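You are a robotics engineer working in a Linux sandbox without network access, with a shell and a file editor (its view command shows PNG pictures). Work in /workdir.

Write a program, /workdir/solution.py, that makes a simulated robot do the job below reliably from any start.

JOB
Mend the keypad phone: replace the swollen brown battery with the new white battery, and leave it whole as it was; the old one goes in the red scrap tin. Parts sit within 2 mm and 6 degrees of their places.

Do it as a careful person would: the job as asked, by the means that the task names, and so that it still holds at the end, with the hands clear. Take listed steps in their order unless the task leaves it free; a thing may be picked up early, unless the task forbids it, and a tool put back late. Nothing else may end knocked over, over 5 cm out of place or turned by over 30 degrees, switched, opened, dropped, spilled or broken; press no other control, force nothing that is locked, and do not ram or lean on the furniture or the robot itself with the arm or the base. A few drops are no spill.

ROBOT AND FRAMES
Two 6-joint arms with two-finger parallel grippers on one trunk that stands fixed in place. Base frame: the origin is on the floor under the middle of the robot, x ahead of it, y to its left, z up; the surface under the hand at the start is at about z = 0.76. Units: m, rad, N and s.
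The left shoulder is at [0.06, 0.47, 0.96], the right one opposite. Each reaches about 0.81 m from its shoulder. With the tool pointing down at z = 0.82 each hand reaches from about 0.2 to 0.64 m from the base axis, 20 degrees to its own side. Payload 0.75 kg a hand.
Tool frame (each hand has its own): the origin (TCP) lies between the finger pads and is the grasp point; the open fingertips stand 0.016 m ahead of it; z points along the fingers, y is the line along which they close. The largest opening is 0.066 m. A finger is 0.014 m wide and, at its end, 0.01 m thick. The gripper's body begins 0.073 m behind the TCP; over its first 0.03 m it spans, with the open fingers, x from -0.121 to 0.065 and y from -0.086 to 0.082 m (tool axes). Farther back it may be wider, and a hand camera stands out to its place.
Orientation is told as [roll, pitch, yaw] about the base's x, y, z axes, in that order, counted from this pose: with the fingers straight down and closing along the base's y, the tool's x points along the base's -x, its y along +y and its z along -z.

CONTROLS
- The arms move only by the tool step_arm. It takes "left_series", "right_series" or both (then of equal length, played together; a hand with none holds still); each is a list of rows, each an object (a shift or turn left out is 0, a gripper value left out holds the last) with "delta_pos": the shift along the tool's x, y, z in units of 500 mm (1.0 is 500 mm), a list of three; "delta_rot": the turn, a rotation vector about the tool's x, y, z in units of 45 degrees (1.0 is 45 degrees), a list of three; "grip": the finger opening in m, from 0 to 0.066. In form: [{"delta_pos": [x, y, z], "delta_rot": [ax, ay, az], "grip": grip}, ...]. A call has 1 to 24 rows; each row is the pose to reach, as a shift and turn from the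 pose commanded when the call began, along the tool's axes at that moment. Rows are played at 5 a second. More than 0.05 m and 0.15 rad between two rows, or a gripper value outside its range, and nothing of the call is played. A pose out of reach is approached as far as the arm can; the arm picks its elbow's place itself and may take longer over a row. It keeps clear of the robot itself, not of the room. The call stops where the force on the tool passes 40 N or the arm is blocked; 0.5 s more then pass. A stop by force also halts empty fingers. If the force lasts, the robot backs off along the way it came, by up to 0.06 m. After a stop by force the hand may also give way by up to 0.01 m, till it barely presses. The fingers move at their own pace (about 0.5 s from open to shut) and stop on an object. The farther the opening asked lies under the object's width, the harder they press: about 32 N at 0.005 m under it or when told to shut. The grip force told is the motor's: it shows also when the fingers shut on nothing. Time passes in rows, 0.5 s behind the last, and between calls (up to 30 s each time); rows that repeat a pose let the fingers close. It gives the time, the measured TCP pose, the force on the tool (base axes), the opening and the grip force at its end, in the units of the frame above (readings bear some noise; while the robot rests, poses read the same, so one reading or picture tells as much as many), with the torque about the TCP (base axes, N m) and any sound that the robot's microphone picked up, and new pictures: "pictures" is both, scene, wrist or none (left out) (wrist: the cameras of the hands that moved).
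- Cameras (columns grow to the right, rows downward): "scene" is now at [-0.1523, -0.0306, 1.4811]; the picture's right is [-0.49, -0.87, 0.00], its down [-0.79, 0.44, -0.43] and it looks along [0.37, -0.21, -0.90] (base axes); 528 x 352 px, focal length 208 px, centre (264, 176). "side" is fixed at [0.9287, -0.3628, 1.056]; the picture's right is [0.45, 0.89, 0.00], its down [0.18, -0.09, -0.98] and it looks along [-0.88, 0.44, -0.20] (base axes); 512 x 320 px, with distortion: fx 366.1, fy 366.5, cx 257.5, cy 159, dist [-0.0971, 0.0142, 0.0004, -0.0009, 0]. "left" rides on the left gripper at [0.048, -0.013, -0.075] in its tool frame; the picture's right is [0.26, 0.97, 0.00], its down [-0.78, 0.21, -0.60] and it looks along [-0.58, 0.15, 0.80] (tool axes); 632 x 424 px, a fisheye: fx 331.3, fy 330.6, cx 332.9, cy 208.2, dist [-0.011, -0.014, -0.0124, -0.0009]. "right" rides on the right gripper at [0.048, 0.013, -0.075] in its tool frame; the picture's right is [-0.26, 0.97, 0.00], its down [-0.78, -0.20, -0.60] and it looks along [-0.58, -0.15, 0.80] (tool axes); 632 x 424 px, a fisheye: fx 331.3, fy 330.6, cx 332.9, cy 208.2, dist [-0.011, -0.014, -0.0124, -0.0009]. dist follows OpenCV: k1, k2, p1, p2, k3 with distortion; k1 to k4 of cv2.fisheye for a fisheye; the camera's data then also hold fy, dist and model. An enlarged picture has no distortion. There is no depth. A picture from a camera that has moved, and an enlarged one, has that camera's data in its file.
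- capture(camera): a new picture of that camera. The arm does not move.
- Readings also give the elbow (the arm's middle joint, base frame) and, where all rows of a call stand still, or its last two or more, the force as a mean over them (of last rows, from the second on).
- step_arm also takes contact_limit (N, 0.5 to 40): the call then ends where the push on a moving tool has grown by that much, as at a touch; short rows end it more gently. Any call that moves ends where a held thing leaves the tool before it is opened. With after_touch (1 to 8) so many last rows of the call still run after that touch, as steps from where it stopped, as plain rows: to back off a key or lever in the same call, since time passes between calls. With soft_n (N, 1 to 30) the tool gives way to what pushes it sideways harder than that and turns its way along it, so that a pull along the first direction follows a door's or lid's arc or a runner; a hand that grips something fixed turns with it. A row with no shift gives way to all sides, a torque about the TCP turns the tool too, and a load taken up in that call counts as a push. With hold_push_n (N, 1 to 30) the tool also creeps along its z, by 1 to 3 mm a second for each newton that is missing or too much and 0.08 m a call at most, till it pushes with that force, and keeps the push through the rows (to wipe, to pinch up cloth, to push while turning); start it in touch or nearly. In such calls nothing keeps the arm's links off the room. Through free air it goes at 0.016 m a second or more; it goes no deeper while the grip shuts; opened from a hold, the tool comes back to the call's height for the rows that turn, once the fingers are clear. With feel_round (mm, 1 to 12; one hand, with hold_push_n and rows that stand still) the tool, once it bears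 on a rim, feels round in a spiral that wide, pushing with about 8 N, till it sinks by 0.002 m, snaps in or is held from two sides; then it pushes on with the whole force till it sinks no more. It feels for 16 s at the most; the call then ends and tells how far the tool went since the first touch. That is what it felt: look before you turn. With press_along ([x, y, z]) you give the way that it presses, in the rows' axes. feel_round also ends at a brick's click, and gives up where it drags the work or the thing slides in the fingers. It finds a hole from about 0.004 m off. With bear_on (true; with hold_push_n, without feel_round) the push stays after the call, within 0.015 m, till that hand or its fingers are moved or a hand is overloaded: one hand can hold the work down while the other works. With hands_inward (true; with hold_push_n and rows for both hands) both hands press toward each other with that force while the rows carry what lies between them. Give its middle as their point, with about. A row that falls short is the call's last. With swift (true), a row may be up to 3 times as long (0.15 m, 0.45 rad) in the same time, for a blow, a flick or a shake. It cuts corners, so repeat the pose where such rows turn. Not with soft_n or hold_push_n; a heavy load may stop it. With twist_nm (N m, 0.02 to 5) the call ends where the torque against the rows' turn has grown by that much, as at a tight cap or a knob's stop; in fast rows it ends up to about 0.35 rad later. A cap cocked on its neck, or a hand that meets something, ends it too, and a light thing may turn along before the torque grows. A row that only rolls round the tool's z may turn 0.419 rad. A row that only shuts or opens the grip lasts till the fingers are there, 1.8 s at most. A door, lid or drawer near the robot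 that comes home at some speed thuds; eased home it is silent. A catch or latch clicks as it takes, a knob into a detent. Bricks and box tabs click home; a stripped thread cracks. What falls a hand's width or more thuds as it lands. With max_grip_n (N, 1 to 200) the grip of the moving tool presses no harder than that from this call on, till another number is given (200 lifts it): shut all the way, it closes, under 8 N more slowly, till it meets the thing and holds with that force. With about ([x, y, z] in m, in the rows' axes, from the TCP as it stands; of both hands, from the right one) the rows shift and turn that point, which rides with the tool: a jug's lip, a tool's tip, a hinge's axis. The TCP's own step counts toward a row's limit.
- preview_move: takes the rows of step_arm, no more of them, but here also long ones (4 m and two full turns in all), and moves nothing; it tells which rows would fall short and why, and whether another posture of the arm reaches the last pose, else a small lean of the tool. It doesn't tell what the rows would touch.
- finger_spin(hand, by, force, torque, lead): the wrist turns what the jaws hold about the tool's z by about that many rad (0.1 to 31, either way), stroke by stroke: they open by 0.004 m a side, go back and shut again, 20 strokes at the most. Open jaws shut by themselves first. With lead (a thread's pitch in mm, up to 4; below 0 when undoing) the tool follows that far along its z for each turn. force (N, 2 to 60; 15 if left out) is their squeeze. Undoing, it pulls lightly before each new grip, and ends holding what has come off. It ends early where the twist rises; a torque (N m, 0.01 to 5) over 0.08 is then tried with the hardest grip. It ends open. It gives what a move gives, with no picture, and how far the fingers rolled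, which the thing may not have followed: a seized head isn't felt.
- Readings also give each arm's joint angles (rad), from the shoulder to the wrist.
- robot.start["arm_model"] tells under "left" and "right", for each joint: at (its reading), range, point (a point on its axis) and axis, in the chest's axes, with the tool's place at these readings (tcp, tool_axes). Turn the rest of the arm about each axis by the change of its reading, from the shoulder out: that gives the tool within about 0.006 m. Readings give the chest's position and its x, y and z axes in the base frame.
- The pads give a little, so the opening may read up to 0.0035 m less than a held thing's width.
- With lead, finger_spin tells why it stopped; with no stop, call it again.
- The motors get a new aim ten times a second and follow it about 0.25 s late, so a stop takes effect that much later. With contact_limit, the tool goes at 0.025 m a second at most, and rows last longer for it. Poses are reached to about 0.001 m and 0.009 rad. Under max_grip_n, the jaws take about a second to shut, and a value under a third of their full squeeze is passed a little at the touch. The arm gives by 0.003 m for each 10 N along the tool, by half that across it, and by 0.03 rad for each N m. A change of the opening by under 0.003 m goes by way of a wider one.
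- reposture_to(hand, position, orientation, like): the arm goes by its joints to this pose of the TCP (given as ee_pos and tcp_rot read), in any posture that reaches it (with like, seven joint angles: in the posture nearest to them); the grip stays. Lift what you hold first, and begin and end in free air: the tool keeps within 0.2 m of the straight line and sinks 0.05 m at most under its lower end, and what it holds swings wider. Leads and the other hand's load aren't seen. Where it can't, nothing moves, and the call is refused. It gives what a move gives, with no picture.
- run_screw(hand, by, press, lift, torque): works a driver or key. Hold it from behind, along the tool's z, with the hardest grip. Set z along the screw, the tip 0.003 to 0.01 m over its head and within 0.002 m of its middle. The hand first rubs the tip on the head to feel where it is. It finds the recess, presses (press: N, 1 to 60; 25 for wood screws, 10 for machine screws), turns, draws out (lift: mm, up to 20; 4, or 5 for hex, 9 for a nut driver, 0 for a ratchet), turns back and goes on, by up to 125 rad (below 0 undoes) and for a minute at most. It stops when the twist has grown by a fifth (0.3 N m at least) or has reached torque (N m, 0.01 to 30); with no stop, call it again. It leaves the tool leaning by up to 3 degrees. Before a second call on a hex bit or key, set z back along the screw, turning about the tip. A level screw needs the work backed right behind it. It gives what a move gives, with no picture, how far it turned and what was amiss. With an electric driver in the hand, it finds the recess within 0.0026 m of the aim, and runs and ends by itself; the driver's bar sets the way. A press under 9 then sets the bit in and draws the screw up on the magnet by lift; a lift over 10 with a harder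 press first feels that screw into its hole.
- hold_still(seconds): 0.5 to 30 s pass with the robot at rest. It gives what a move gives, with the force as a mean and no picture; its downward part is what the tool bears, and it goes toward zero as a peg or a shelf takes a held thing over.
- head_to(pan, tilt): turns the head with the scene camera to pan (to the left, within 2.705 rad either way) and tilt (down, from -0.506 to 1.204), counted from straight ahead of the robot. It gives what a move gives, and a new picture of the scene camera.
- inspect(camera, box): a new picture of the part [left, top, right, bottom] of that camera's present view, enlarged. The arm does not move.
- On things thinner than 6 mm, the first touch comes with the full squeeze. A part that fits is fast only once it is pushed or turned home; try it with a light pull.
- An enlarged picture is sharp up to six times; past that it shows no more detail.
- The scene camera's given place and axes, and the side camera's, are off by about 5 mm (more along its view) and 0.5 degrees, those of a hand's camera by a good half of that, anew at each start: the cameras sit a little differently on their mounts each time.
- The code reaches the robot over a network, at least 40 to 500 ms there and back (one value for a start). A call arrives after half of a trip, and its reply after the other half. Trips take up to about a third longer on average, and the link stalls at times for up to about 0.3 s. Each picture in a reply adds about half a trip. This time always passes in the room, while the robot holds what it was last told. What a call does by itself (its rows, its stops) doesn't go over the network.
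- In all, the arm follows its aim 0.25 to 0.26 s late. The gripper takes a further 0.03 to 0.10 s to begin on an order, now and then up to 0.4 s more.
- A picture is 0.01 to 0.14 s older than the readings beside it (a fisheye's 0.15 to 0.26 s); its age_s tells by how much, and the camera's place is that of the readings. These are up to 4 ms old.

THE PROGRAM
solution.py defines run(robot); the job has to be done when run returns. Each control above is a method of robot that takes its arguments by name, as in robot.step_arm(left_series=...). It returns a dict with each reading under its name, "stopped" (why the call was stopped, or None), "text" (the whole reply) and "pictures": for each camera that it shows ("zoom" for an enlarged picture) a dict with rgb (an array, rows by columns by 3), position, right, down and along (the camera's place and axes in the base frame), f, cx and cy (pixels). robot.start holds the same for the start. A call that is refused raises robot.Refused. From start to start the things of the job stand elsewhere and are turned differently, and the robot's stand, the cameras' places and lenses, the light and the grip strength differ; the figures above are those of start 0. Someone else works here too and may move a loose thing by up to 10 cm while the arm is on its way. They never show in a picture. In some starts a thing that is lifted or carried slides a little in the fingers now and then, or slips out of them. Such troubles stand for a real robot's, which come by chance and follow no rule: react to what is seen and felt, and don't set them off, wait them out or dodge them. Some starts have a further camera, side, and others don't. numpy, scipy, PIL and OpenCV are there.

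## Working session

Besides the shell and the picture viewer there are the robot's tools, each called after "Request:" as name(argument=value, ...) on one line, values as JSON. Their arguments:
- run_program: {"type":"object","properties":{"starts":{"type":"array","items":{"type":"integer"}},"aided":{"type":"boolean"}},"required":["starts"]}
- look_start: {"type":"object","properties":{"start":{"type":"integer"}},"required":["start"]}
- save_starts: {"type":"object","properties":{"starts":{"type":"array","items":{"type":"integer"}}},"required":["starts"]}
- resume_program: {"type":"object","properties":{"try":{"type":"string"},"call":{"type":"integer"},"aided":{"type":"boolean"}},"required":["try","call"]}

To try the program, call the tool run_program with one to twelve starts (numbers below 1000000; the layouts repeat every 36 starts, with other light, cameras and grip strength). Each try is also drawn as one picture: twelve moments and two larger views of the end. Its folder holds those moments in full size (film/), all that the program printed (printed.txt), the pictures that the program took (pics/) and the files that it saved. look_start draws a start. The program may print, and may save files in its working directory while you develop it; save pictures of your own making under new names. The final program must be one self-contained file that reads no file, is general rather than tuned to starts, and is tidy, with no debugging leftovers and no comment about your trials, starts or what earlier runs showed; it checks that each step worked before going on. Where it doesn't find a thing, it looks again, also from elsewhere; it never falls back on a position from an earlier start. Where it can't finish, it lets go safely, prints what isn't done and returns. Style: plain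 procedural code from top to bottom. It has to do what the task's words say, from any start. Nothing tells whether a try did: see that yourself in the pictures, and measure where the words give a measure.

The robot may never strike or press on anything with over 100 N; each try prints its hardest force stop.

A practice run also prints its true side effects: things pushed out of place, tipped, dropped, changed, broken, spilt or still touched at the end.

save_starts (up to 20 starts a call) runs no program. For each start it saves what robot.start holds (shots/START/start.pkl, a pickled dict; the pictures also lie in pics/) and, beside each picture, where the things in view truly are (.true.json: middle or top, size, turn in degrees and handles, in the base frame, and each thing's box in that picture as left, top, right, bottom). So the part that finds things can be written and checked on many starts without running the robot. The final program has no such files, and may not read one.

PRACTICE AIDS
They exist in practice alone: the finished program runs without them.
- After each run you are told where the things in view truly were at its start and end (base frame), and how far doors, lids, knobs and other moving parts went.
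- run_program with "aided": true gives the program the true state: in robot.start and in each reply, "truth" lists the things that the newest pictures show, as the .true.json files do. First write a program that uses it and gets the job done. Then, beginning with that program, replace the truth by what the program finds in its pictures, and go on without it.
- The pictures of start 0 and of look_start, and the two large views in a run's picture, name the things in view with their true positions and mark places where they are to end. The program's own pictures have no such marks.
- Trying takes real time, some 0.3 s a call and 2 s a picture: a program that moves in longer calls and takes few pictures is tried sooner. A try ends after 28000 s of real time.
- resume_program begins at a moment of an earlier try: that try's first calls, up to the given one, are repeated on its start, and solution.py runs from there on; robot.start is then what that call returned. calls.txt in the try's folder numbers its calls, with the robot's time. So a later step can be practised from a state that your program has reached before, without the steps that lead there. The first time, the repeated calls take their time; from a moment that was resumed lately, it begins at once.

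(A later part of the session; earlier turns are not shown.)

View /workdir/runs/058_start329/film.png

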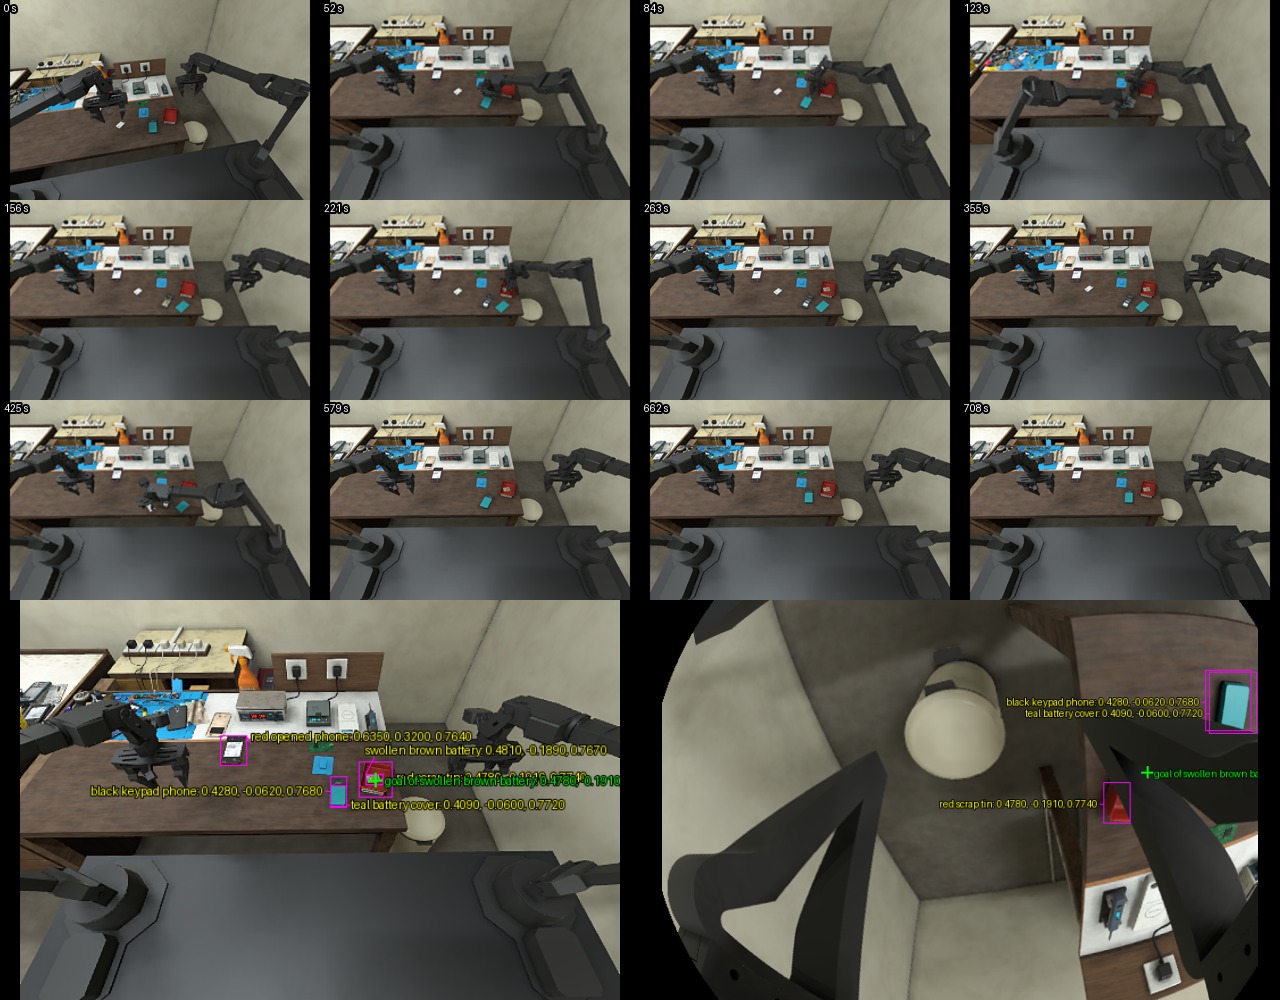

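View /workdir/runs/058_start333/film.png

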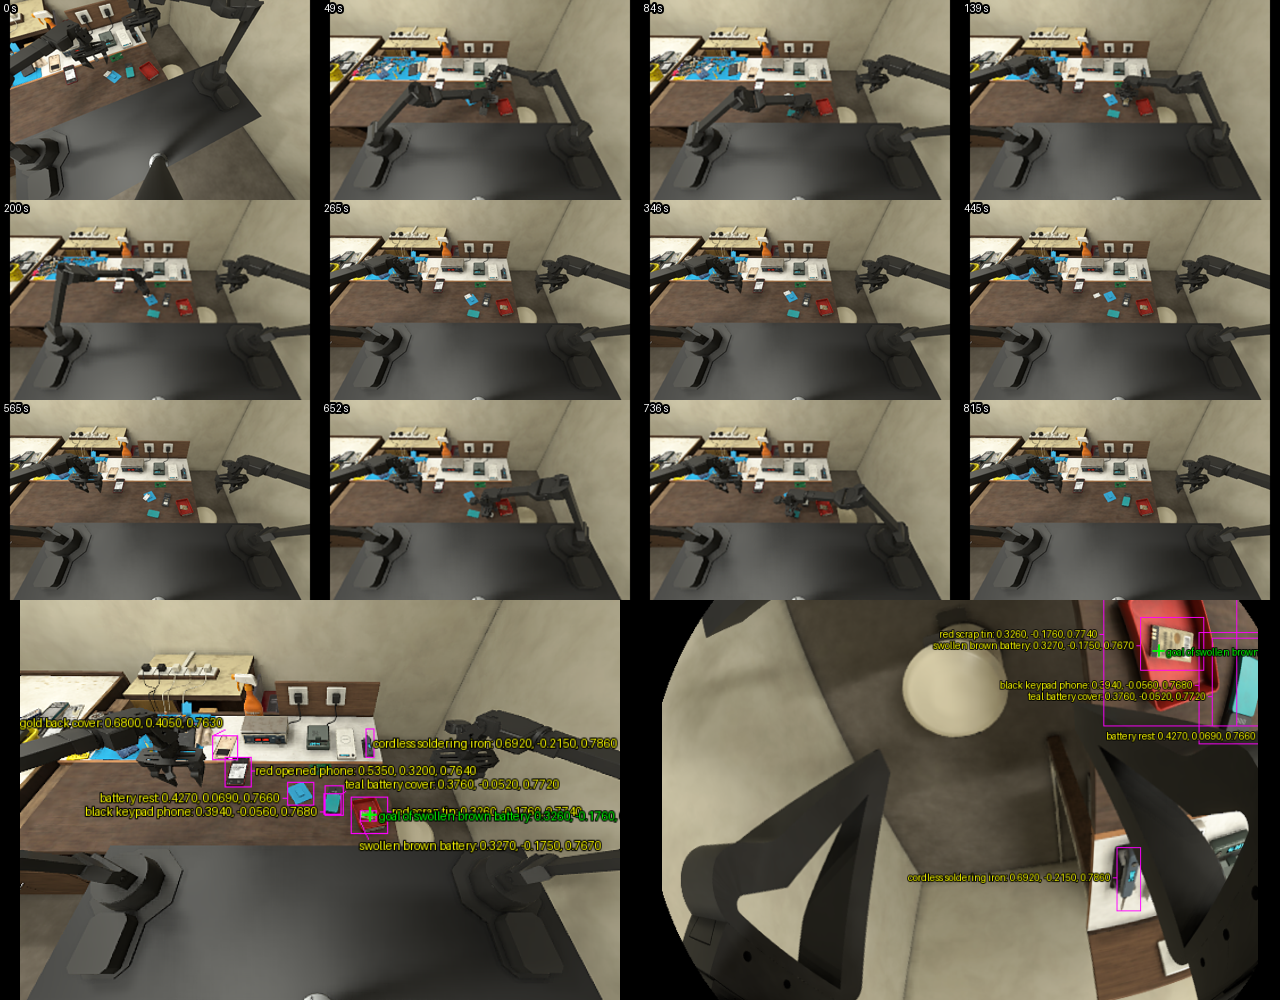

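Request:
run_program(starts=[336,337,338,339,340,341,342,343,344,345,346,347])

```text
start 336: the program ran to its end; ended at 549 s after 222 calls; force stops 0; side effects: none; picture: runs/059_start336/film.png
truly, at the start (base frame, m): black keypad phone middle [0.471, -0.179, 0.768], turned -64.0 degrees; new white battery middle [0.436, -0.1, 0.763], turned -38.0 degrees; teal battery cover middle [0.454, -0.187, 0.772], turned -64.0 degrees; tin top [0.31, -0.144, 0.764], turned -1.0 degrees; battery rest middle [0.318, 0.05, 0.766], turned -91.0 degrees; red scrap tin middle [0.31, -0.144, 0.774], turned -1.0 degrees; charging board middle [0.6, -0.01, 0.763], turned -86.0 degrees; power bank button middle [0.664, -0.145, 0.779], slid to -0.0 (shut 0.0, open 0.002); cordless soldering iron middle [0.742, -0.215, 0.786], turned 0.0 degrees
truly, at the end (base frame, m): black keypad phone middle [0.462, -0.177, 0.768], turned -59.0 degrees; new white battery middle [0.445, -0.187, 0.77], turned -58.0 degrees; teal battery cover middle [0.446, -0.186, 0.772], turned -59.0 degrees; swollen brown battery middle [0.31, -0.143, 0.767], turned -90.0 degrees; tin top [0.31, -0.144, 0.764], turned -1.0 degrees; red scrap tin middle [0.31, -0.144, 0.774], turned -1.0 degrees; red opened phone middle [0.585, 0.32, 0.764], turned -90.0 degrees; battery rest middle [0.318, 0.05, 0.766], turned -91.0 degrees
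truly, parts that move: power bank button slides from 0 (shut) to 2 (open) mm: -0 at the start, -0 to -0 on the way, -0 at the end; soldering iron power button slides from 0 (shut) to 2 (open) mm: -0 at the start, -0 to -0 on the way, -0 at the end; charger power button slides from 0 (shut) to 2 (open) mm: -0 at the start, -0 to -0 on the way, -0 at the end; charger lid turns from 0 (shut) to 105 (open) degrees: -0 at the start, -0 to -0 on the way, -0 at the end; hot plate dial turns from -50 (shut) to 50 (open) degrees: -50 at the start, -50 to -50 on the way, -50 at the end
The phone is mended.

start 337: the program ran to its end; ended at 2481 s after 1094 calls; force stops 0; side effects: none; picture: runs/059_start337/film.png
truly, at the start (base frame, m): black keypad phone middle [0.504, 0.058, 0.768], turned -91.0 degrees; new white battery middle [0.353, 0.076, 0.763], turned -113.0 degrees; teal battery cover middle [0.485, 0.059, 0.772], turned -91.0 degrees; tin top [0.439, -0.074, 0.764], turned 166.0 degrees; red scrap tin middle [0.439, -0.074, 0.774], turned 166.0 degrees; battery rest middle [0.456, 0.161, 0.766], turned -110.0 degrees; charging board middle [0.65, 0.09, 0.763], turned -86.0 degrees
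truly, at the end (base frame, m): black keypad phone middle [0.509, 0.058, 0.768], turned -89.0 degrees; new white battery middle [0.489, 0.058, 0.77], turned -89.0 degrees; teal battery cover middle [0.49, 0.057, 0.773], turned -89.0 degrees; swollen brown battery middle [0.444, -0.078, 0.767], turned -126.0 degrees; tin top [0.444, -0.078, 0.764], turned 166.0 degrees; battery rest middle [0.456, 0.161, 0.766], turned -110.0 degrees; red scrap tin middle [0.444, -0.078, 0.774], turned 166.0 degrees; red opened phone middle [0.635, 0.42, 0.764], turned -90.0 degrees
truly, parts that move: power bank button slides from 0 (shut) to 2 (open) mm: -0 at the start, -0 to -0 on the way, -0 at the end; charger lid turns from 0 (shut) to 105 (open) degrees: -0 at the start, -0 to -0 on the way, -0 at the end; hot plate dial turns from -50 (shut) to 50 (open) degrees: -50 at the start, -50 to -50 on the way, -50 at the end; charger power button slides from 0 (shut) to 2 (open) mm: -0 at the start, -0 to -0 on the way, -0 at the end; hot plate power button slides from 0 (shut) to 2 (open) mm: -0 at the start, -0 to -0 on the way, -0 at the end
Setback: the left hand is held up over the phone
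Not done: leaving the phone closed and in its place, making sure that the old battery is still in the tin

start 338: the program ran to its end; ended at 498 s after 215 calls; force stops 0; side effects: none; picture: runs/059_start338/film.png
truly, at the start (base frame, m): black keypad phone middle [0.5, -0.063, 0.768], turned -130.0 degrees; new white battery middle [0.539, 0.12, 0.765], turned 15.0 degrees; teal battery cover middle [0.486, -0.051, 0.772], turned -130.0 degrees; tin top [0.463, -0.217, 0.764], turned -129.0 degrees; red scrap tin middle [0.463, -0.217, 0.774], turned -129.0 degrees; soldering iron power button middle [0.573, -0.382, 0.796], slid to -0.0 (shut 0.0, open 0.002); power bank button middle [0.614, -0.325, 0.779], slid to -0.0 (shut 0.0, open 0.002); battery rest middle [0.559, 0.051, 0.766], turned -134.0 degrees; cordless soldering iron middle [0.62, -0.43, 0.786], turned -45.0 degrees; charging board middle [0.665, -0.184, 0.763], turned -131.0 degrees; soldering iron rest middle [0.607, -0.416, 0.774], turned -45.0 degrees; wireless power bank middle [0.689, -0.364, 0.769], turned -135.0 degrees
truly, at the end (base frame, m): black keypad phone middle [0.494, -0.063, 0.768], turned -130.0 degrees; new white battery middle [0.478, -0.051, 0.77], turned -130.0 degrees; teal battery cover middle [0.48, -0.051, 0.772], turned -130.0 degrees; swollen brown battery middle [0.465, -0.209, 0.767], turned -61.0 degrees; tin top [0.465, -0.211, 0.764], turned -129.0 degrees; red scrap tin middle [0.465, -0.211, 0.774], turned -129.0 degrees; soldering iron power button middle [0.573, -0.382, 0.796], slid to -0.0 (shut 0.0, open 0.002); cordless soldering iron middle [0.62, -0.43, 0.786], turned -45.0 degrees; power bank button middle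 [0.614, -0.325, 0.779], slid to -0.0 (shut 0.0, open 0.002); soldering iron rest middle [0.607, -0.416, 0.774], turned -45.0 degrees; wireless power bank middle [0.689, -0.364, 0.769], turned -135.0 degrees
truly, parts that move: soldering iron power button slides from 0 (shut) to 2 (open) mm: -0 at the start, -0 to -0 on the way, -0 at the end; power bank button slides from 0 (shut) to 2 (open) mm: -0 at the start, -0 to -0 on the way, -0 at the end; charger lid turns from 0 (shut) to 105 (open) degrees: -0 at the start, -0 to -0 on the way, -0 at the end; hot plate dial turns from -50 (shut) to 50 (open) degrees: -50 at the start, -50 to -50 on the way, -50 at the end; charger power button slides from 0 (shut) to 2 (open) mm: -0 at the start, -0 to -0 on the way, -0 at the end
The phone is mended.

start 339: the program ran to its end; ended at 382 s after 165 calls; force stops 0; side effects: none; picture: runs/059_start339/film.png
truly, at the start (base frame, m): black keypad phone middle [0.382, 0.041, 0.768], turned -73.0 degrees; new white battery middle [0.482, 0.009, 0.763], turned -1.0 degrees; teal battery cover middle [0.364, 0.035, 0.772], turned -73.0 degrees; tin top [0.464, -0.093, 0.764], turned -92.0 degrees; battery rest middle [0.42, 0.147, 0.766], turned -76.0 degrees; red scrap tin middle [0.464, -0.093, 0.774], turned -92.0 degrees; charging board middle [0.65, 0.09, 0.763], turned -86.0 degrees; red opened phone middle [0.635, 0.42, 0.764], turned -90.0 degrees
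truly, at the end (base frame, m): black keypad phone middle [0.378, 0.036, 0.768], turned -71.0 degrees; new white battery middle [0.36, 0.029, 0.77], turned -71.0 degrees; teal battery cover middle [0.361, 0.03, 0.772], turned -71.0 degrees; swollen brown battery middle [0.466, -0.092, 0.767], turned -3.0 degrees; tin top [0.464, -0.093, 0.764], turned -92.0 degrees; battery rest middle [0.42, 0.147, 0.766], turned -76.0 degrees; red scrap tin middle [0.464, -0.093, 0.774], turned -92.0 degrees; red opened phone middle [0.635, 0.42, 0.764], turned -90.0 degrees
truly, parts that move: power bank button slides from 0 (shut) to 2 (open) mm: -0 at the start, -0 to -0 on the way, -0 at the end; charger lid turns from 0 (shut) to 105 (open) degrees: -0 at the start, -0 to -0 on the way, -0 at the end; hot plate dial turns from -50 (shut) to 50 (open) degrees: -50 at the start, -50 to -50 on the way, -50 at the end; soldering iron power button slides from 0 (shut) to 2 (open) mm: -0 at the start, -0 to -0 on the way, -0 at the end
The phone is mended.

start 340: the program ran to its end; ended at 668 s after 284 calls; force stops 0; side effects: none; picture: runs/059_start340/film.png
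truly, at the start (base frame, m): black keypad phone middle [0.455, -0.02, 0.768], turned -56.0 degrees; new white battery middle [0.349, 0.199, 0.763], turned 77.0 degrees; teal battery cover middle [0.439, -0.031, 0.772], turned -56.0 degrees; tin top [0.346, -0.157, 0.764], turned -89.0 degrees; red scrap tin middle [0.346, -0.157, 0.774], turned -89.0 degrees; battery rest middle [0.334, 0.101, 0.766], turned -99.0 degrees
truly, at the end (base frame, m): black keypad phone middle [0.446, -0.019, 0.768], turned -51.0 degrees; new white battery middle [0.43, -0.031, 0.77], turned -51.0 degrees; teal battery cover middle [0.432, -0.03, 0.772], turned -51.0 degrees; swollen brown battery middle [0.344, -0.16, 0.767], turned -2.0 degrees; tin top [0.344, -0.155, 0.764], turned -89.0 degrees; red scrap tin middle [0.344, -0.155, 0.774], turned -89.0 degrees; battery rest middle [0.335, 0.1, 0.766], turned -102.0 degrees; red opened phone middle [0.585, 0.37, 0.764], turned -90.0 degrees
truly, parts that move: power bank button slides from 0 (shut) to 2 (open) mm: -0 at the start, -0 to -0 on the way, -0 at the end; soldering iron power button slides from 0 (shut) to 2 (open) mm: -0 at the start, -0 to -0 on the way, -0 at the end; charger power button slides from 0 (shut) to 2 (open) mm: -0 at the start, -0 to -0 on the way, -0 at the end; charger lid turns from 0 (shut) to 105 (open) degrees: -0 at the start, -0 to -0 on the way, -0 at the end; hot plate dial turns from -50 (shut) to 50 (open) degrees: -50 at the start, -50 to -50 on the way, -50 at the end; hot plate power button slides from 0 (shut) to 2 (open) mm: -0 at the start, -0 to -0 on the way, -0 at the end
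Setback: the left arm stopped short: stopped in row 8 (left hand): the held thing left the tool; the commanded pose is now the measured one
Setback: the fingers do not get down to the new battery
Setback: the new battery is not where it was
The phone is mended.

start 341: the program ran to its end; ended at 709 s after 274 calls; force stops 0; side effects: none; picture: runs/059_start341/film.png
truly, at the start (base frame, m): black keypad phone middle [0.462, -0.145, 0.768], turned -82.0 degrees; new white battery middle [0.287, 0.084, 0.763], turned 87.0 degrees; teal battery cover middle [0.443, -0.148, 0.772], turned -82.0 degrees; tin top [0.271, -0.065, 0.764], turned 3.0 degrees; battery rest middle [0.443, 0.0, 0.766], turned -60.0 degrees; red scrap tin middle [0.271, -0.065, 0.774], turned 3.0 degrees; charging board middle [0.55, -0.01, 0.763], turned -86.0 degrees; red opened phone middle [0.535, 0.32, 0.764], turned -90.0 degrees; charger power button middle [0.677, -0.032, 0.785], slid to -0.0 (shut 0.0, open 0.002); power bank button middle [0.614, -0.145, 0.779], slid to -0.0 (shut 0.0, open 0.002); hot plate dial middle [0.685, 0.172, 0.788], turned to -50.0 degrees (shut -50.0, open 50.0); cordless soldering iron middle [0.692, -0.215, 0.786], turned 0.0 degrees; battery charger middle [0.725, 0.0, 0.774], turned -90.0 degrees; charger lid middle [0.737, 0.001, 0.793], turned to -0.0 degrees (shut 0.0, open 105.0); soldering iron rest middle [0.674, -0.215, 0.774], turned 0.0 degrees; wireless power bank middle [0.695, -0.12, 0.769], turned -90.0 degrees
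truly, at the end (base frame, m): black keypad phone middle [0.465, -0.143, 0.768], turned -84.0 degrees; new white battery middle [0.445, -0.146, 0.77], turned -84.0 degrees; teal battery cover middle [0.446, -0.145, 0.772], turned -85.0 degrees; swollen brown battery middle [0.273, -0.064, 0.767], turned 71.0 degrees; tin top [0.271, -0.065, 0.764], turned 3.0 degrees; red opened phone middle [0.535, 0.32, 0.764], turned -90.0 degrees; red scrap tin middle [0.271, -0.065, 0.774], turned 3.0 degrees; power bank button middle [0.614, -0.145, 0.779], slid to -0.0 (shut 0.0, open 0.002); hot plate power button middle [0.693, 0.298, 0.791], slid to -0.0 (shut 0.0, open 0.002); gold back cover middle [0.68, 0.405, 0.763], turned -4.0 degrees; cordless soldering iron middle [0.692, -0.215, 0.786], turned 0.0 degrees; battery rest middle [0.443, 0.0, 0.766], turned -60.0 degrees
truly, parts that move: charger power button slides from 0 (shut) to 2 (open) mm: -0 at the start, -0 to -0 on the way, -0 at the end; power bank button slides from 0 (shut) to 2 (open) mm: -0 at the start, -0 to -0 on the way, -0 at the end; hot plate dial turns from -50 (shut) to 50 (open) degrees: -50 at the start, -50 to -50 on the way, -50 at the end; charger lid turns from 0 (shut) to 105 (open) degrees: -0 at the start, -0 to -0 on the way, -0 at the end; hot plate power button slides from 0 (shut) to 2 (open) mm: -0 at the start, -0 to -0 on the way, -0 at the end; soldering iron power button slides from 0 (shut) to 2 (open) mm: -0 at the start, -0 to -0 on the way, -0 at the end
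Setback: the new battery is not where it was
The phone is mended.

start 342: the program ran to its end; ended at 679 s after 285 calls; force stops 0; side effects: none; picture: runs/059_start342/film.png
truly, at the start (base frame, m): black keypad phone middle [0.339, -0.015, 0.768], turned -86.0 degrees; new white battery middle [0.425, 0.17, 0.765], turned -163.0 degrees; teal battery cover middle [0.32, -0.016, 0.772], turned -86.0 degrees; tin top [0.372, -0.133, 0.764], turned -94.0 degrees; battery rest middle [0.429, 0.103, 0.766], turned -113.0 degrees; red scrap tin middle [0.372, -0.133, 0.774], turned -94.0 degrees; charging board middle [0.55, 0.04, 0.763], turned -86.0 degrees; soldering iron power button middle [0.625, -0.165, 0.796], slid to -0.0 (shut 0.0, open 0.002); power bank button middle [0.614, -0.095, 0.779], slid to -0.0 (shut 0.0, open 0.002); red opened phone middle [0.535, 0.37, 0.764], turned -90.0 degrees; cordless soldering iron middle [0.692, -0.165, 0.786], turned 0.0 degrees; charger power button middle [0.677, 0.018, 0.785], slid to -0.0 (shut 0.0, open 0.002); hot plate dial middle [0.685, 0.222, 0.788], turned to -50.0 degrees (shut -50.0, open 50.0); soldering iron rest middle [0.674, -0.165, 0.774], turned 0.0 degrees
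truly, at the end (base frame, m): black keypad phone middle [0.337, -0.014, 0.768], turned -83.0 degrees; new white battery middle [0.317, -0.016, 0.77], turned -83.0 degrees; teal battery cover middle [0.318, -0.016, 0.772], turned -83.0 degrees; swollen brown battery middle [0.367, -0.134, 0.767], turned -4.0 degrees; tin top [0.369, -0.13, 0.764], turned -94.0 degrees; red opened phone middle [0.535, 0.37, 0.764], turned -90.0 degrees; red scrap tin middle [0.369, -0.13, 0.774], turned -94.0 degrees; battery rest middle [0.429, 0.103, 0.766], turned -113.0 degrees; soldering iron power button middle [0.625, -0.165, 0.796], slid to -0.0 (shut 0.0, open 0.002); hot plate power button middle [0.693, 0.348, 0.791], slid to -0.0 (shut 0.0, open 0.002); gold back cover middle [0.68, 0.455, 0.763], turned -4.0 degrees
truly, parts that move: soldering iron power button slides from 0 (shut) to 2 (open) mm: -0 at the start, -0 to -0 on the way, -0 at the end; power bank button slides from 0 (shut) to 2 (open) mm: -0 at the start, -0 to -0 on the way, -0 at the end; charger power button slides from 0 (shut) to 2 (open) mm: -0 at the start, -0 to -0 on the way, -0 at the end; hot plate dial turns from -50 (shut) to 50 (open) degrees: -50 at the start, -50 to -50 on the way, -50 at the end; hot plate power button slides from 0 (shut) to 2 (open) mm: -0 at the start, -0 to -0 on the way, -0 at the end; charger lid turns from 0 (shut) to 105 (open) degrees: -0 at the start, -0 to -0 on the way, -0 at the end
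Setback: the right arm stopped short: stopped in row 11 (right hand): the held thing left the tool; the commanded pose is now the measured one
Setback: the fingers do not get down to the old battery
Setback: the fingers do not get down to the old battery
The phone is mended.

start 343: the program ran to its end; ended at 561 s after 235 calls; force stops 0; side effects: none; picture: runs/059_start343/film.png
truly, at the start (base frame, m): black keypad phone middle [0.406, 0.013, 0.768], turned -81.0 degrees; new white battery middle [0.317, -0.119, 0.763], turned -37.0 degrees; teal battery cover middle [0.387, 0.01, 0.772], turned -81.0 degrees; tin top [0.485, -0.092, 0.764], turned -92.0 degrees; battery rest middle [0.404, 0.121, 0.766], turned -101.0 degrees; charging board middle [0.6, 0.04, 0.763], turned -86.0 degrees; red scrap tin middle [0.485, -0.092, 0.774], turned -92.0 degrees; red opened phone middle [0.585, 0.37, 0.764], turned -90.0 degrees; hot plate dial middle [0.735, 0.222, 0.788], turned to -50.0 degrees (shut -50.0, open 50.0); charger power button middle [0.727, 0.018, 0.785], slid to -0.0 (shut 0.0, open 0.002); power bank button middle [0.664, -0.095, 0.779], slid to -0.0 (shut 0.0, open 0.002); battery charger middle [0.775, 0.05, 0.774], turned -90.0 degrees; charger lid middle [0.787, 0.051, 0.793], turned to -0.0 degrees (shut 0.0, open 105.0); hot plate power button middle [0.743, 0.348, 0.791], slid to -0.0 (shut 0.0, open 0.002)
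truly, at the end (base frame, m): black keypad phone middle [0.404, 0.006, 0.768], turned -82.0 degrees; new white battery middle [0.384, 0.003, 0.77], turned -82.0 degrees; teal battery cover middle [0.385, 0.003, 0.772], turned -82.0 degrees; swollen brown battery middle [0.492, -0.092, 0.767], turned 178.0 degrees; tin top [0.485, -0.092, 0.764], turned -92.0 degrees; battery rest middle [0.404, 0.121, 0.766], turned -101.0 degrees; red opened phone middle [0.585, 0.37, 0.764], turned -90.0 degrees; red scrap tin middle [0.485, -0.092, 0.774], turned -92.0 degrees
truly, parts that move: hot plate dial turns from -50 (shut) to 50 (open) degrees: -50 at the start, -50 to -50 on the way, -50 at the end; charger power button slides from 0 (shut) to 2 (open) mm: -0 at the start, -0 to -0 on the way, -0 at the end; power bank button slides from 0 (shut) to 2 (open) mm: -0 at the start, -0 to -0 on the way, -0 at the end; charger lid turns from 0 (shut) to 105 (open) degrees: -0 at the start, -0 to -0 on the way, -0 at the end; hot plate power button slides from 0 (shut) to 2 (open) mm: -0 at the start, -0 to -0 on the way, -0 at the end; soldering iron power button slides from 0 (shut) to 2 (open) mm: -0 at the start, -0 to -0 on the way, -0 at the end
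The phone is mended.

start 344: the program ran to its end; ended at 572 s after 227 calls; force stops 0; side effects: none; picture: runs/059_start344/film.png
truly, at the start (base frame, m): black keypad phone middle [0.326, -0.022, 0.768], turned -96.0 degrees; new white battery middle [0.422, 0.09, 0.763], turned 170.0 degrees; teal battery cover middle [0.307, -0.02, 0.772], turned -96.0 degrees; tin top [0.365, -0.139, 0.764], turned -107.0 degrees; battery rest middle [0.311, 0.128, 0.766], turned -105.0 degrees; red scrap tin middle [0.365, -0.139, 0.774], turned -107.0 degrees; charging board middle [0.55, 0.04, 0.763], turned -86.0 degrees; red opened phone middle [0.535, 0.37, 0.764], turned -90.0 degrees; charger power button middle [0.677, 0.018, 0.785], slid to -0.0 (shut 0.0, open 0.002); hot plate dial middle [0.685, 0.222, 0.788], turned to -50.0 degrees (shut -50.0, open 50.0)
truly, at the end (base frame, m): black keypad phone middle [0.324, -0.023, 0.768], turned -98.0 degrees; new white battery middle [0.304, -0.02, 0.77], turned -97.0 degrees; teal battery cover middle [0.305, -0.02, 0.772], turned -98.0 degrees; swollen brown battery middle [0.373, -0.135, 0.767], turned -175.0 degrees; tin top [0.372, -0.136, 0.764], turned -107.0 degrees; battery rest middle [0.311, 0.128, 0.766], turned -105.0 degrees; red scrap tin middle [0.372, -0.136, 0.774], turned -107.0 degrees; red opened phone middle [0.535, 0.37, 0.764], turned -90.0 degrees; hot plate power button middle [0.693, 0.348, 0.791], slid to -0.0 (shut 0.0, open 0.002)
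truly, parts that move: charger power button slides from 0 (shut) to 2 (open) mm: -0 at the start, -0 to -0 on the way, -0 at the end; hot plate dial turns from -50 (shut) to 50 (open) degrees: -50 at the start, -50 to -50 on the way, -50 at the end; hot plate power button slides from 0 (shut) to 2 (open) mm: -0 at the start, -0 to -0 on the way, -0 at the end; power bank button slides from 0 (shut) to 2 (open) mm: -0 at the start, -0 to -0 on the way, -0 at the end; charger lid turns from 0 (shut) to 105 (open) degrees: -0 at the start, -0 to -0 on the way, -0 at the end
Setback: the cover is not where it was
The phone is mended.

start 345: the program ran to its end; ended at 602 s after 244 calls; force stops 0; side effects: none; picture: runs/059_start345/film.png
truly, at the start (base frame, m): black keypad phone middle [0.388, 0.029, 0.768], turned -96.0 degrees; new white battery middle [0.417, 0.122, 0.763], turned -43.0 degrees; teal battery cover middle [0.37, 0.031, 0.772], turned -96.0 degrees; tin top [0.467, -0.089, 0.764], turned -84.0 degrees; red scrap tin middle [0.467, -0.089, 0.774], turned -84.0 degrees; battery rest middle [0.538, 0.139, 0.766], turned -63.0 degrees; charging board middle [0.65, 0.09, 0.763], turned -86.0 degrees; soldering iron power button middle [0.725, -0.115, 0.796], slid to -0.0 (shut 0.0, open 0.002)
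truly, at the end (base frame, m): black keypad phone middle [0.387, 0.031, 0.768], turned -97.0 degrees; new white battery middle [0.367, 0.034, 0.77], turned -97.0 degrees; teal battery cover middle [0.369, 0.034, 0.772], turned -96.0 degrees; swollen brown battery middle [0.47, -0.084, 0.767], turned -174.0 degrees; tin top [0.467, -0.089, 0.764], turned -84.0 degrees; red scrap tin middle [0.467, -0.089, 0.774], turned -84.0 degrees; battery rest middle [0.538, 0.139, 0.766], turned -63.0 degrees; red opened phone middle [0.635, 0.42, 0.764], turned -90.0 degrees
truly, parts that move: soldering iron power button slides from 0 (shut) to 2 (open) mm: -0 at the start, -0 to -0 on the way, -0 at the end; power bank button slides from 0 (shut) to 2 (open) mm: -0 at the start, -0 to -0 on the way, -0 at the end; charger lid turns from 0 (shut) to 105 (open) degrees: -0 at the start, -0 to -0 on the way, -0 at the end; hot plate dial turns from -50 (shut) to 50 (open) degrees: -50 at the start, -50 to -50 on the way, -50 at the end; hot plate power button slides from 0 (shut) to 2 (open) mm: -0 at the start, -0 to -0 on the way, -0 at the end
Setback: the new battery has slid too far in the fingers
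Setback: the left arm stopped short: stopped in row 10 (left hand): the held thing left the tool; the commanded pose is now the measured one
The phone is mended.

start 346: the program ran to its end; ended at 488 s after 183 calls; force stops 0; side effects: none; picture: runs/059_start346/film.png
truly, at the start (base frame, m): black keypad phone middle [0.38, -0.045, 0.768], turned -101.0 degrees; new white battery middle [0.457, 0.056, 0.763], turned 44.0 degrees; teal battery cover middle [0.362, -0.041, 0.772], turned -101.0 degrees; tin top [0.409, -0.154, 0.764], turned -84.0 degrees; battery rest middle [0.298, 0.068, 0.766], turned -70.0 degrees; red scrap tin middle [0.409, -0.154, 0.774], turned -84.0 degrees; charging board middle [0.55, -0.01, 0.763], turned -86.0 degrees; red opened phone middle [0.535, 0.32, 0.764], turned -90.0 degrees; hot plate dial middle [0.685, 0.172, 0.788], turned to -50.0 degrees (shut -50.0, open 50.0); soldering iron power button middle [0.625, -0.215, 0.796], slid to -0.0 (shut 0.0, open 0.002); power bank button middle [0.614, -0.145, 0.779], slid to -0.0 (shut 0.0, open 0.002); charger power button middle [0.677, -0.032, 0.785], slid to -0.0 (shut 0.0, open 0.002)
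truly, at the end (base frame, m): black keypad phone middle [0.378, -0.045, 0.768], turned -100.0 degrees; new white battery middle [0.358, -0.042, 0.77], turned -100.0 degrees; teal battery cover middle [0.36, -0.042, 0.772], turned -101.0 degrees; swollen brown battery middle [0.41, -0.151, 0.767], turned 164.0 degrees; tin top [0.405, -0.151, 0.764], turned -84.0 degrees; red scrap tin middle [0.405, -0.151, 0.774], turned -84.0 degrees; red opened phone middle [0.535, 0.32, 0.764], turned -90.0 degrees; battery rest middle [0.298, 0.068, 0.766], turned -70.0 degrees; soldering iron power button middle [0.625, -0.215, 0.796], slid to -0.0 (shut 0.0, open 0.002); power bank button middle [0.614, -0.145, 0.779], slid to -0.0 (shut 0.0, open 0.002); cordless soldering iron middle [0.692, -0.215, 0.786], turned 0.0 degrees; hot plate power button middle [0.693, 0.298, 0.791], slid to -0.0 (shut 0.0, open 0.002); gold back cover middle [0.68, 0.405, 0.763], turned -4.0 degrees
truly, parts that move: hot plate dial turns from -50 (shut) to 50 (open) degrees: -50 at the start, -50 to -50 on the way, -50 at the end; soldering iron power button slides from 0 (shut) to 2 (open) mm: -0 at the start, -0 to -0 on the way, -0 at the end; power bank button slides from 0 (shut) to 2 (open) mm: -0 at the start, -0 to -0 on the way, -0 at the end; charger power button slides from 0 (shut) to 2 (open) mm: -0 at the start, -0 to -0 on the way, -0 at the end; hot plate power button slides from 0 (shut) to 2 (open) mm: -0 at the start, -0 to -0 on the way, -0 at the end; charger lid turns from 0 (shut) to 105 (open) degrees: -0 at the start, -0 to -0 on the way, -0 at the end
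Setback: the left arm stopped short: out of reach
The phone is mended.

start 347: the program ran to its end; ended at 727 s after 285 calls; force stops 0; side effects: none; picture: runs/059_start347/film.png
truly, at the start (base frame, m): black keypad phone middle [0.435, -0.102, 0.768], turned -83.0 degrees; new white battery middle [0.323, -0.129, 0.763], turned -77.0 degrees; teal battery cover middle [0.416, -0.105, 0.772], turned -83.0 degrees; tin top [0.356, -0.223, 0.764], turned -83.0 degrees; battery rest middle [0.32, 0.002, 0.766], turned -114.0 degrees; red scrap tin middle [0.356, -0.223, 0.774], turned -83.0 degrees; charging board middle [0.55, -0.06, 0.763], turned -86.0 degrees; red opened phone middle [0.535, 0.27, 0.764], turned -90.0 degrees; hot plate dial middle [0.685, 0.122, 0.788], turned to -50.0 degrees (shut -50.0, open 50.0); charger power button middle [0.677, -0.082, 0.785], slid to -0.0 (shut 0.0, open 0.002); power bank button middle [0.614, -0.195, 0.779], slid to -0.0 (shut 0.0, open 0.002); cordless soldering iron middle [0.693, -0.265, 0.786], turned 0.0 degrees; charger lid middle [0.737, -0.049, 0.793], turned to -0.0 degrees (shut 0.0, open 105.0); battery charger middle [0.725, -0.05, 0.774], turned -90.0 degrees
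truly, at the end (base frame, m): black keypad phone middle [0.433, -0.103, 0.768], turned -84.0 degrees; new white battery middle [0.413, -0.105, 0.77], turned -84.0 degrees; teal battery cover middle [0.415, -0.105, 0.772], turned -84.0 degrees; swollen brown battery middle [0.352, -0.225, 0.767], turned -16.0 degrees; tin top [0.353, -0.222, 0.764], turned -83.0 degrees; red scrap tin middle [0.353, -0.222, 0.774], turned -83.0 degrees; red opened phone middle [0.535, 0.27, 0.764], turned -90.0 degrees; power bank button middle [0.614, -0.195, 0.779], slid to -0.0 (shut 0.0, open 0.002); battery rest middle [0.32, 0.002, 0.766], turned -114.0 degrees; cordless soldering iron middle [0.693, -0.265, 0.786], turned 0.0 degrees; gold back cover middle [0.68, 0.355, 0.763], turned -4.0 degrees; soldering iron rest middle [0.674, -0.265, 0.774], turned 0.0 degrees; charging board middle [0.55, -0.06, 0.763], turned -86.0 degrees
truly, parts that move: hot plate dial turns from -50 (shut) to 50 (open) degrees: -50 at the start, -50 to -50 on the way, -50 at the end; charger power button slides from 0 (shut) to 2 (open) mm: -0 at the start, -0 to -0 on the way, -0 at the end; power bank button slides from 0 (shut) to 2 (open) mm: -0 at the start, -0 to -0 on the way, -0 at the end; charger lid turns from 0 (shut) to 105 (open) degrees: -0 at the start, -0 to -0 on the way, -0 at the end; soldering iron power button slides from 0 (shut) to 2 (open) mm: -0 at the start, -0 to -0 on the way, -0 at the end
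Setback: the right arm stopped short: stopped in row 9 (right hand): the held thing left the tool; the commanded pose is now the measured one
Setback: the cover is not where it was
The phone is mended.
```

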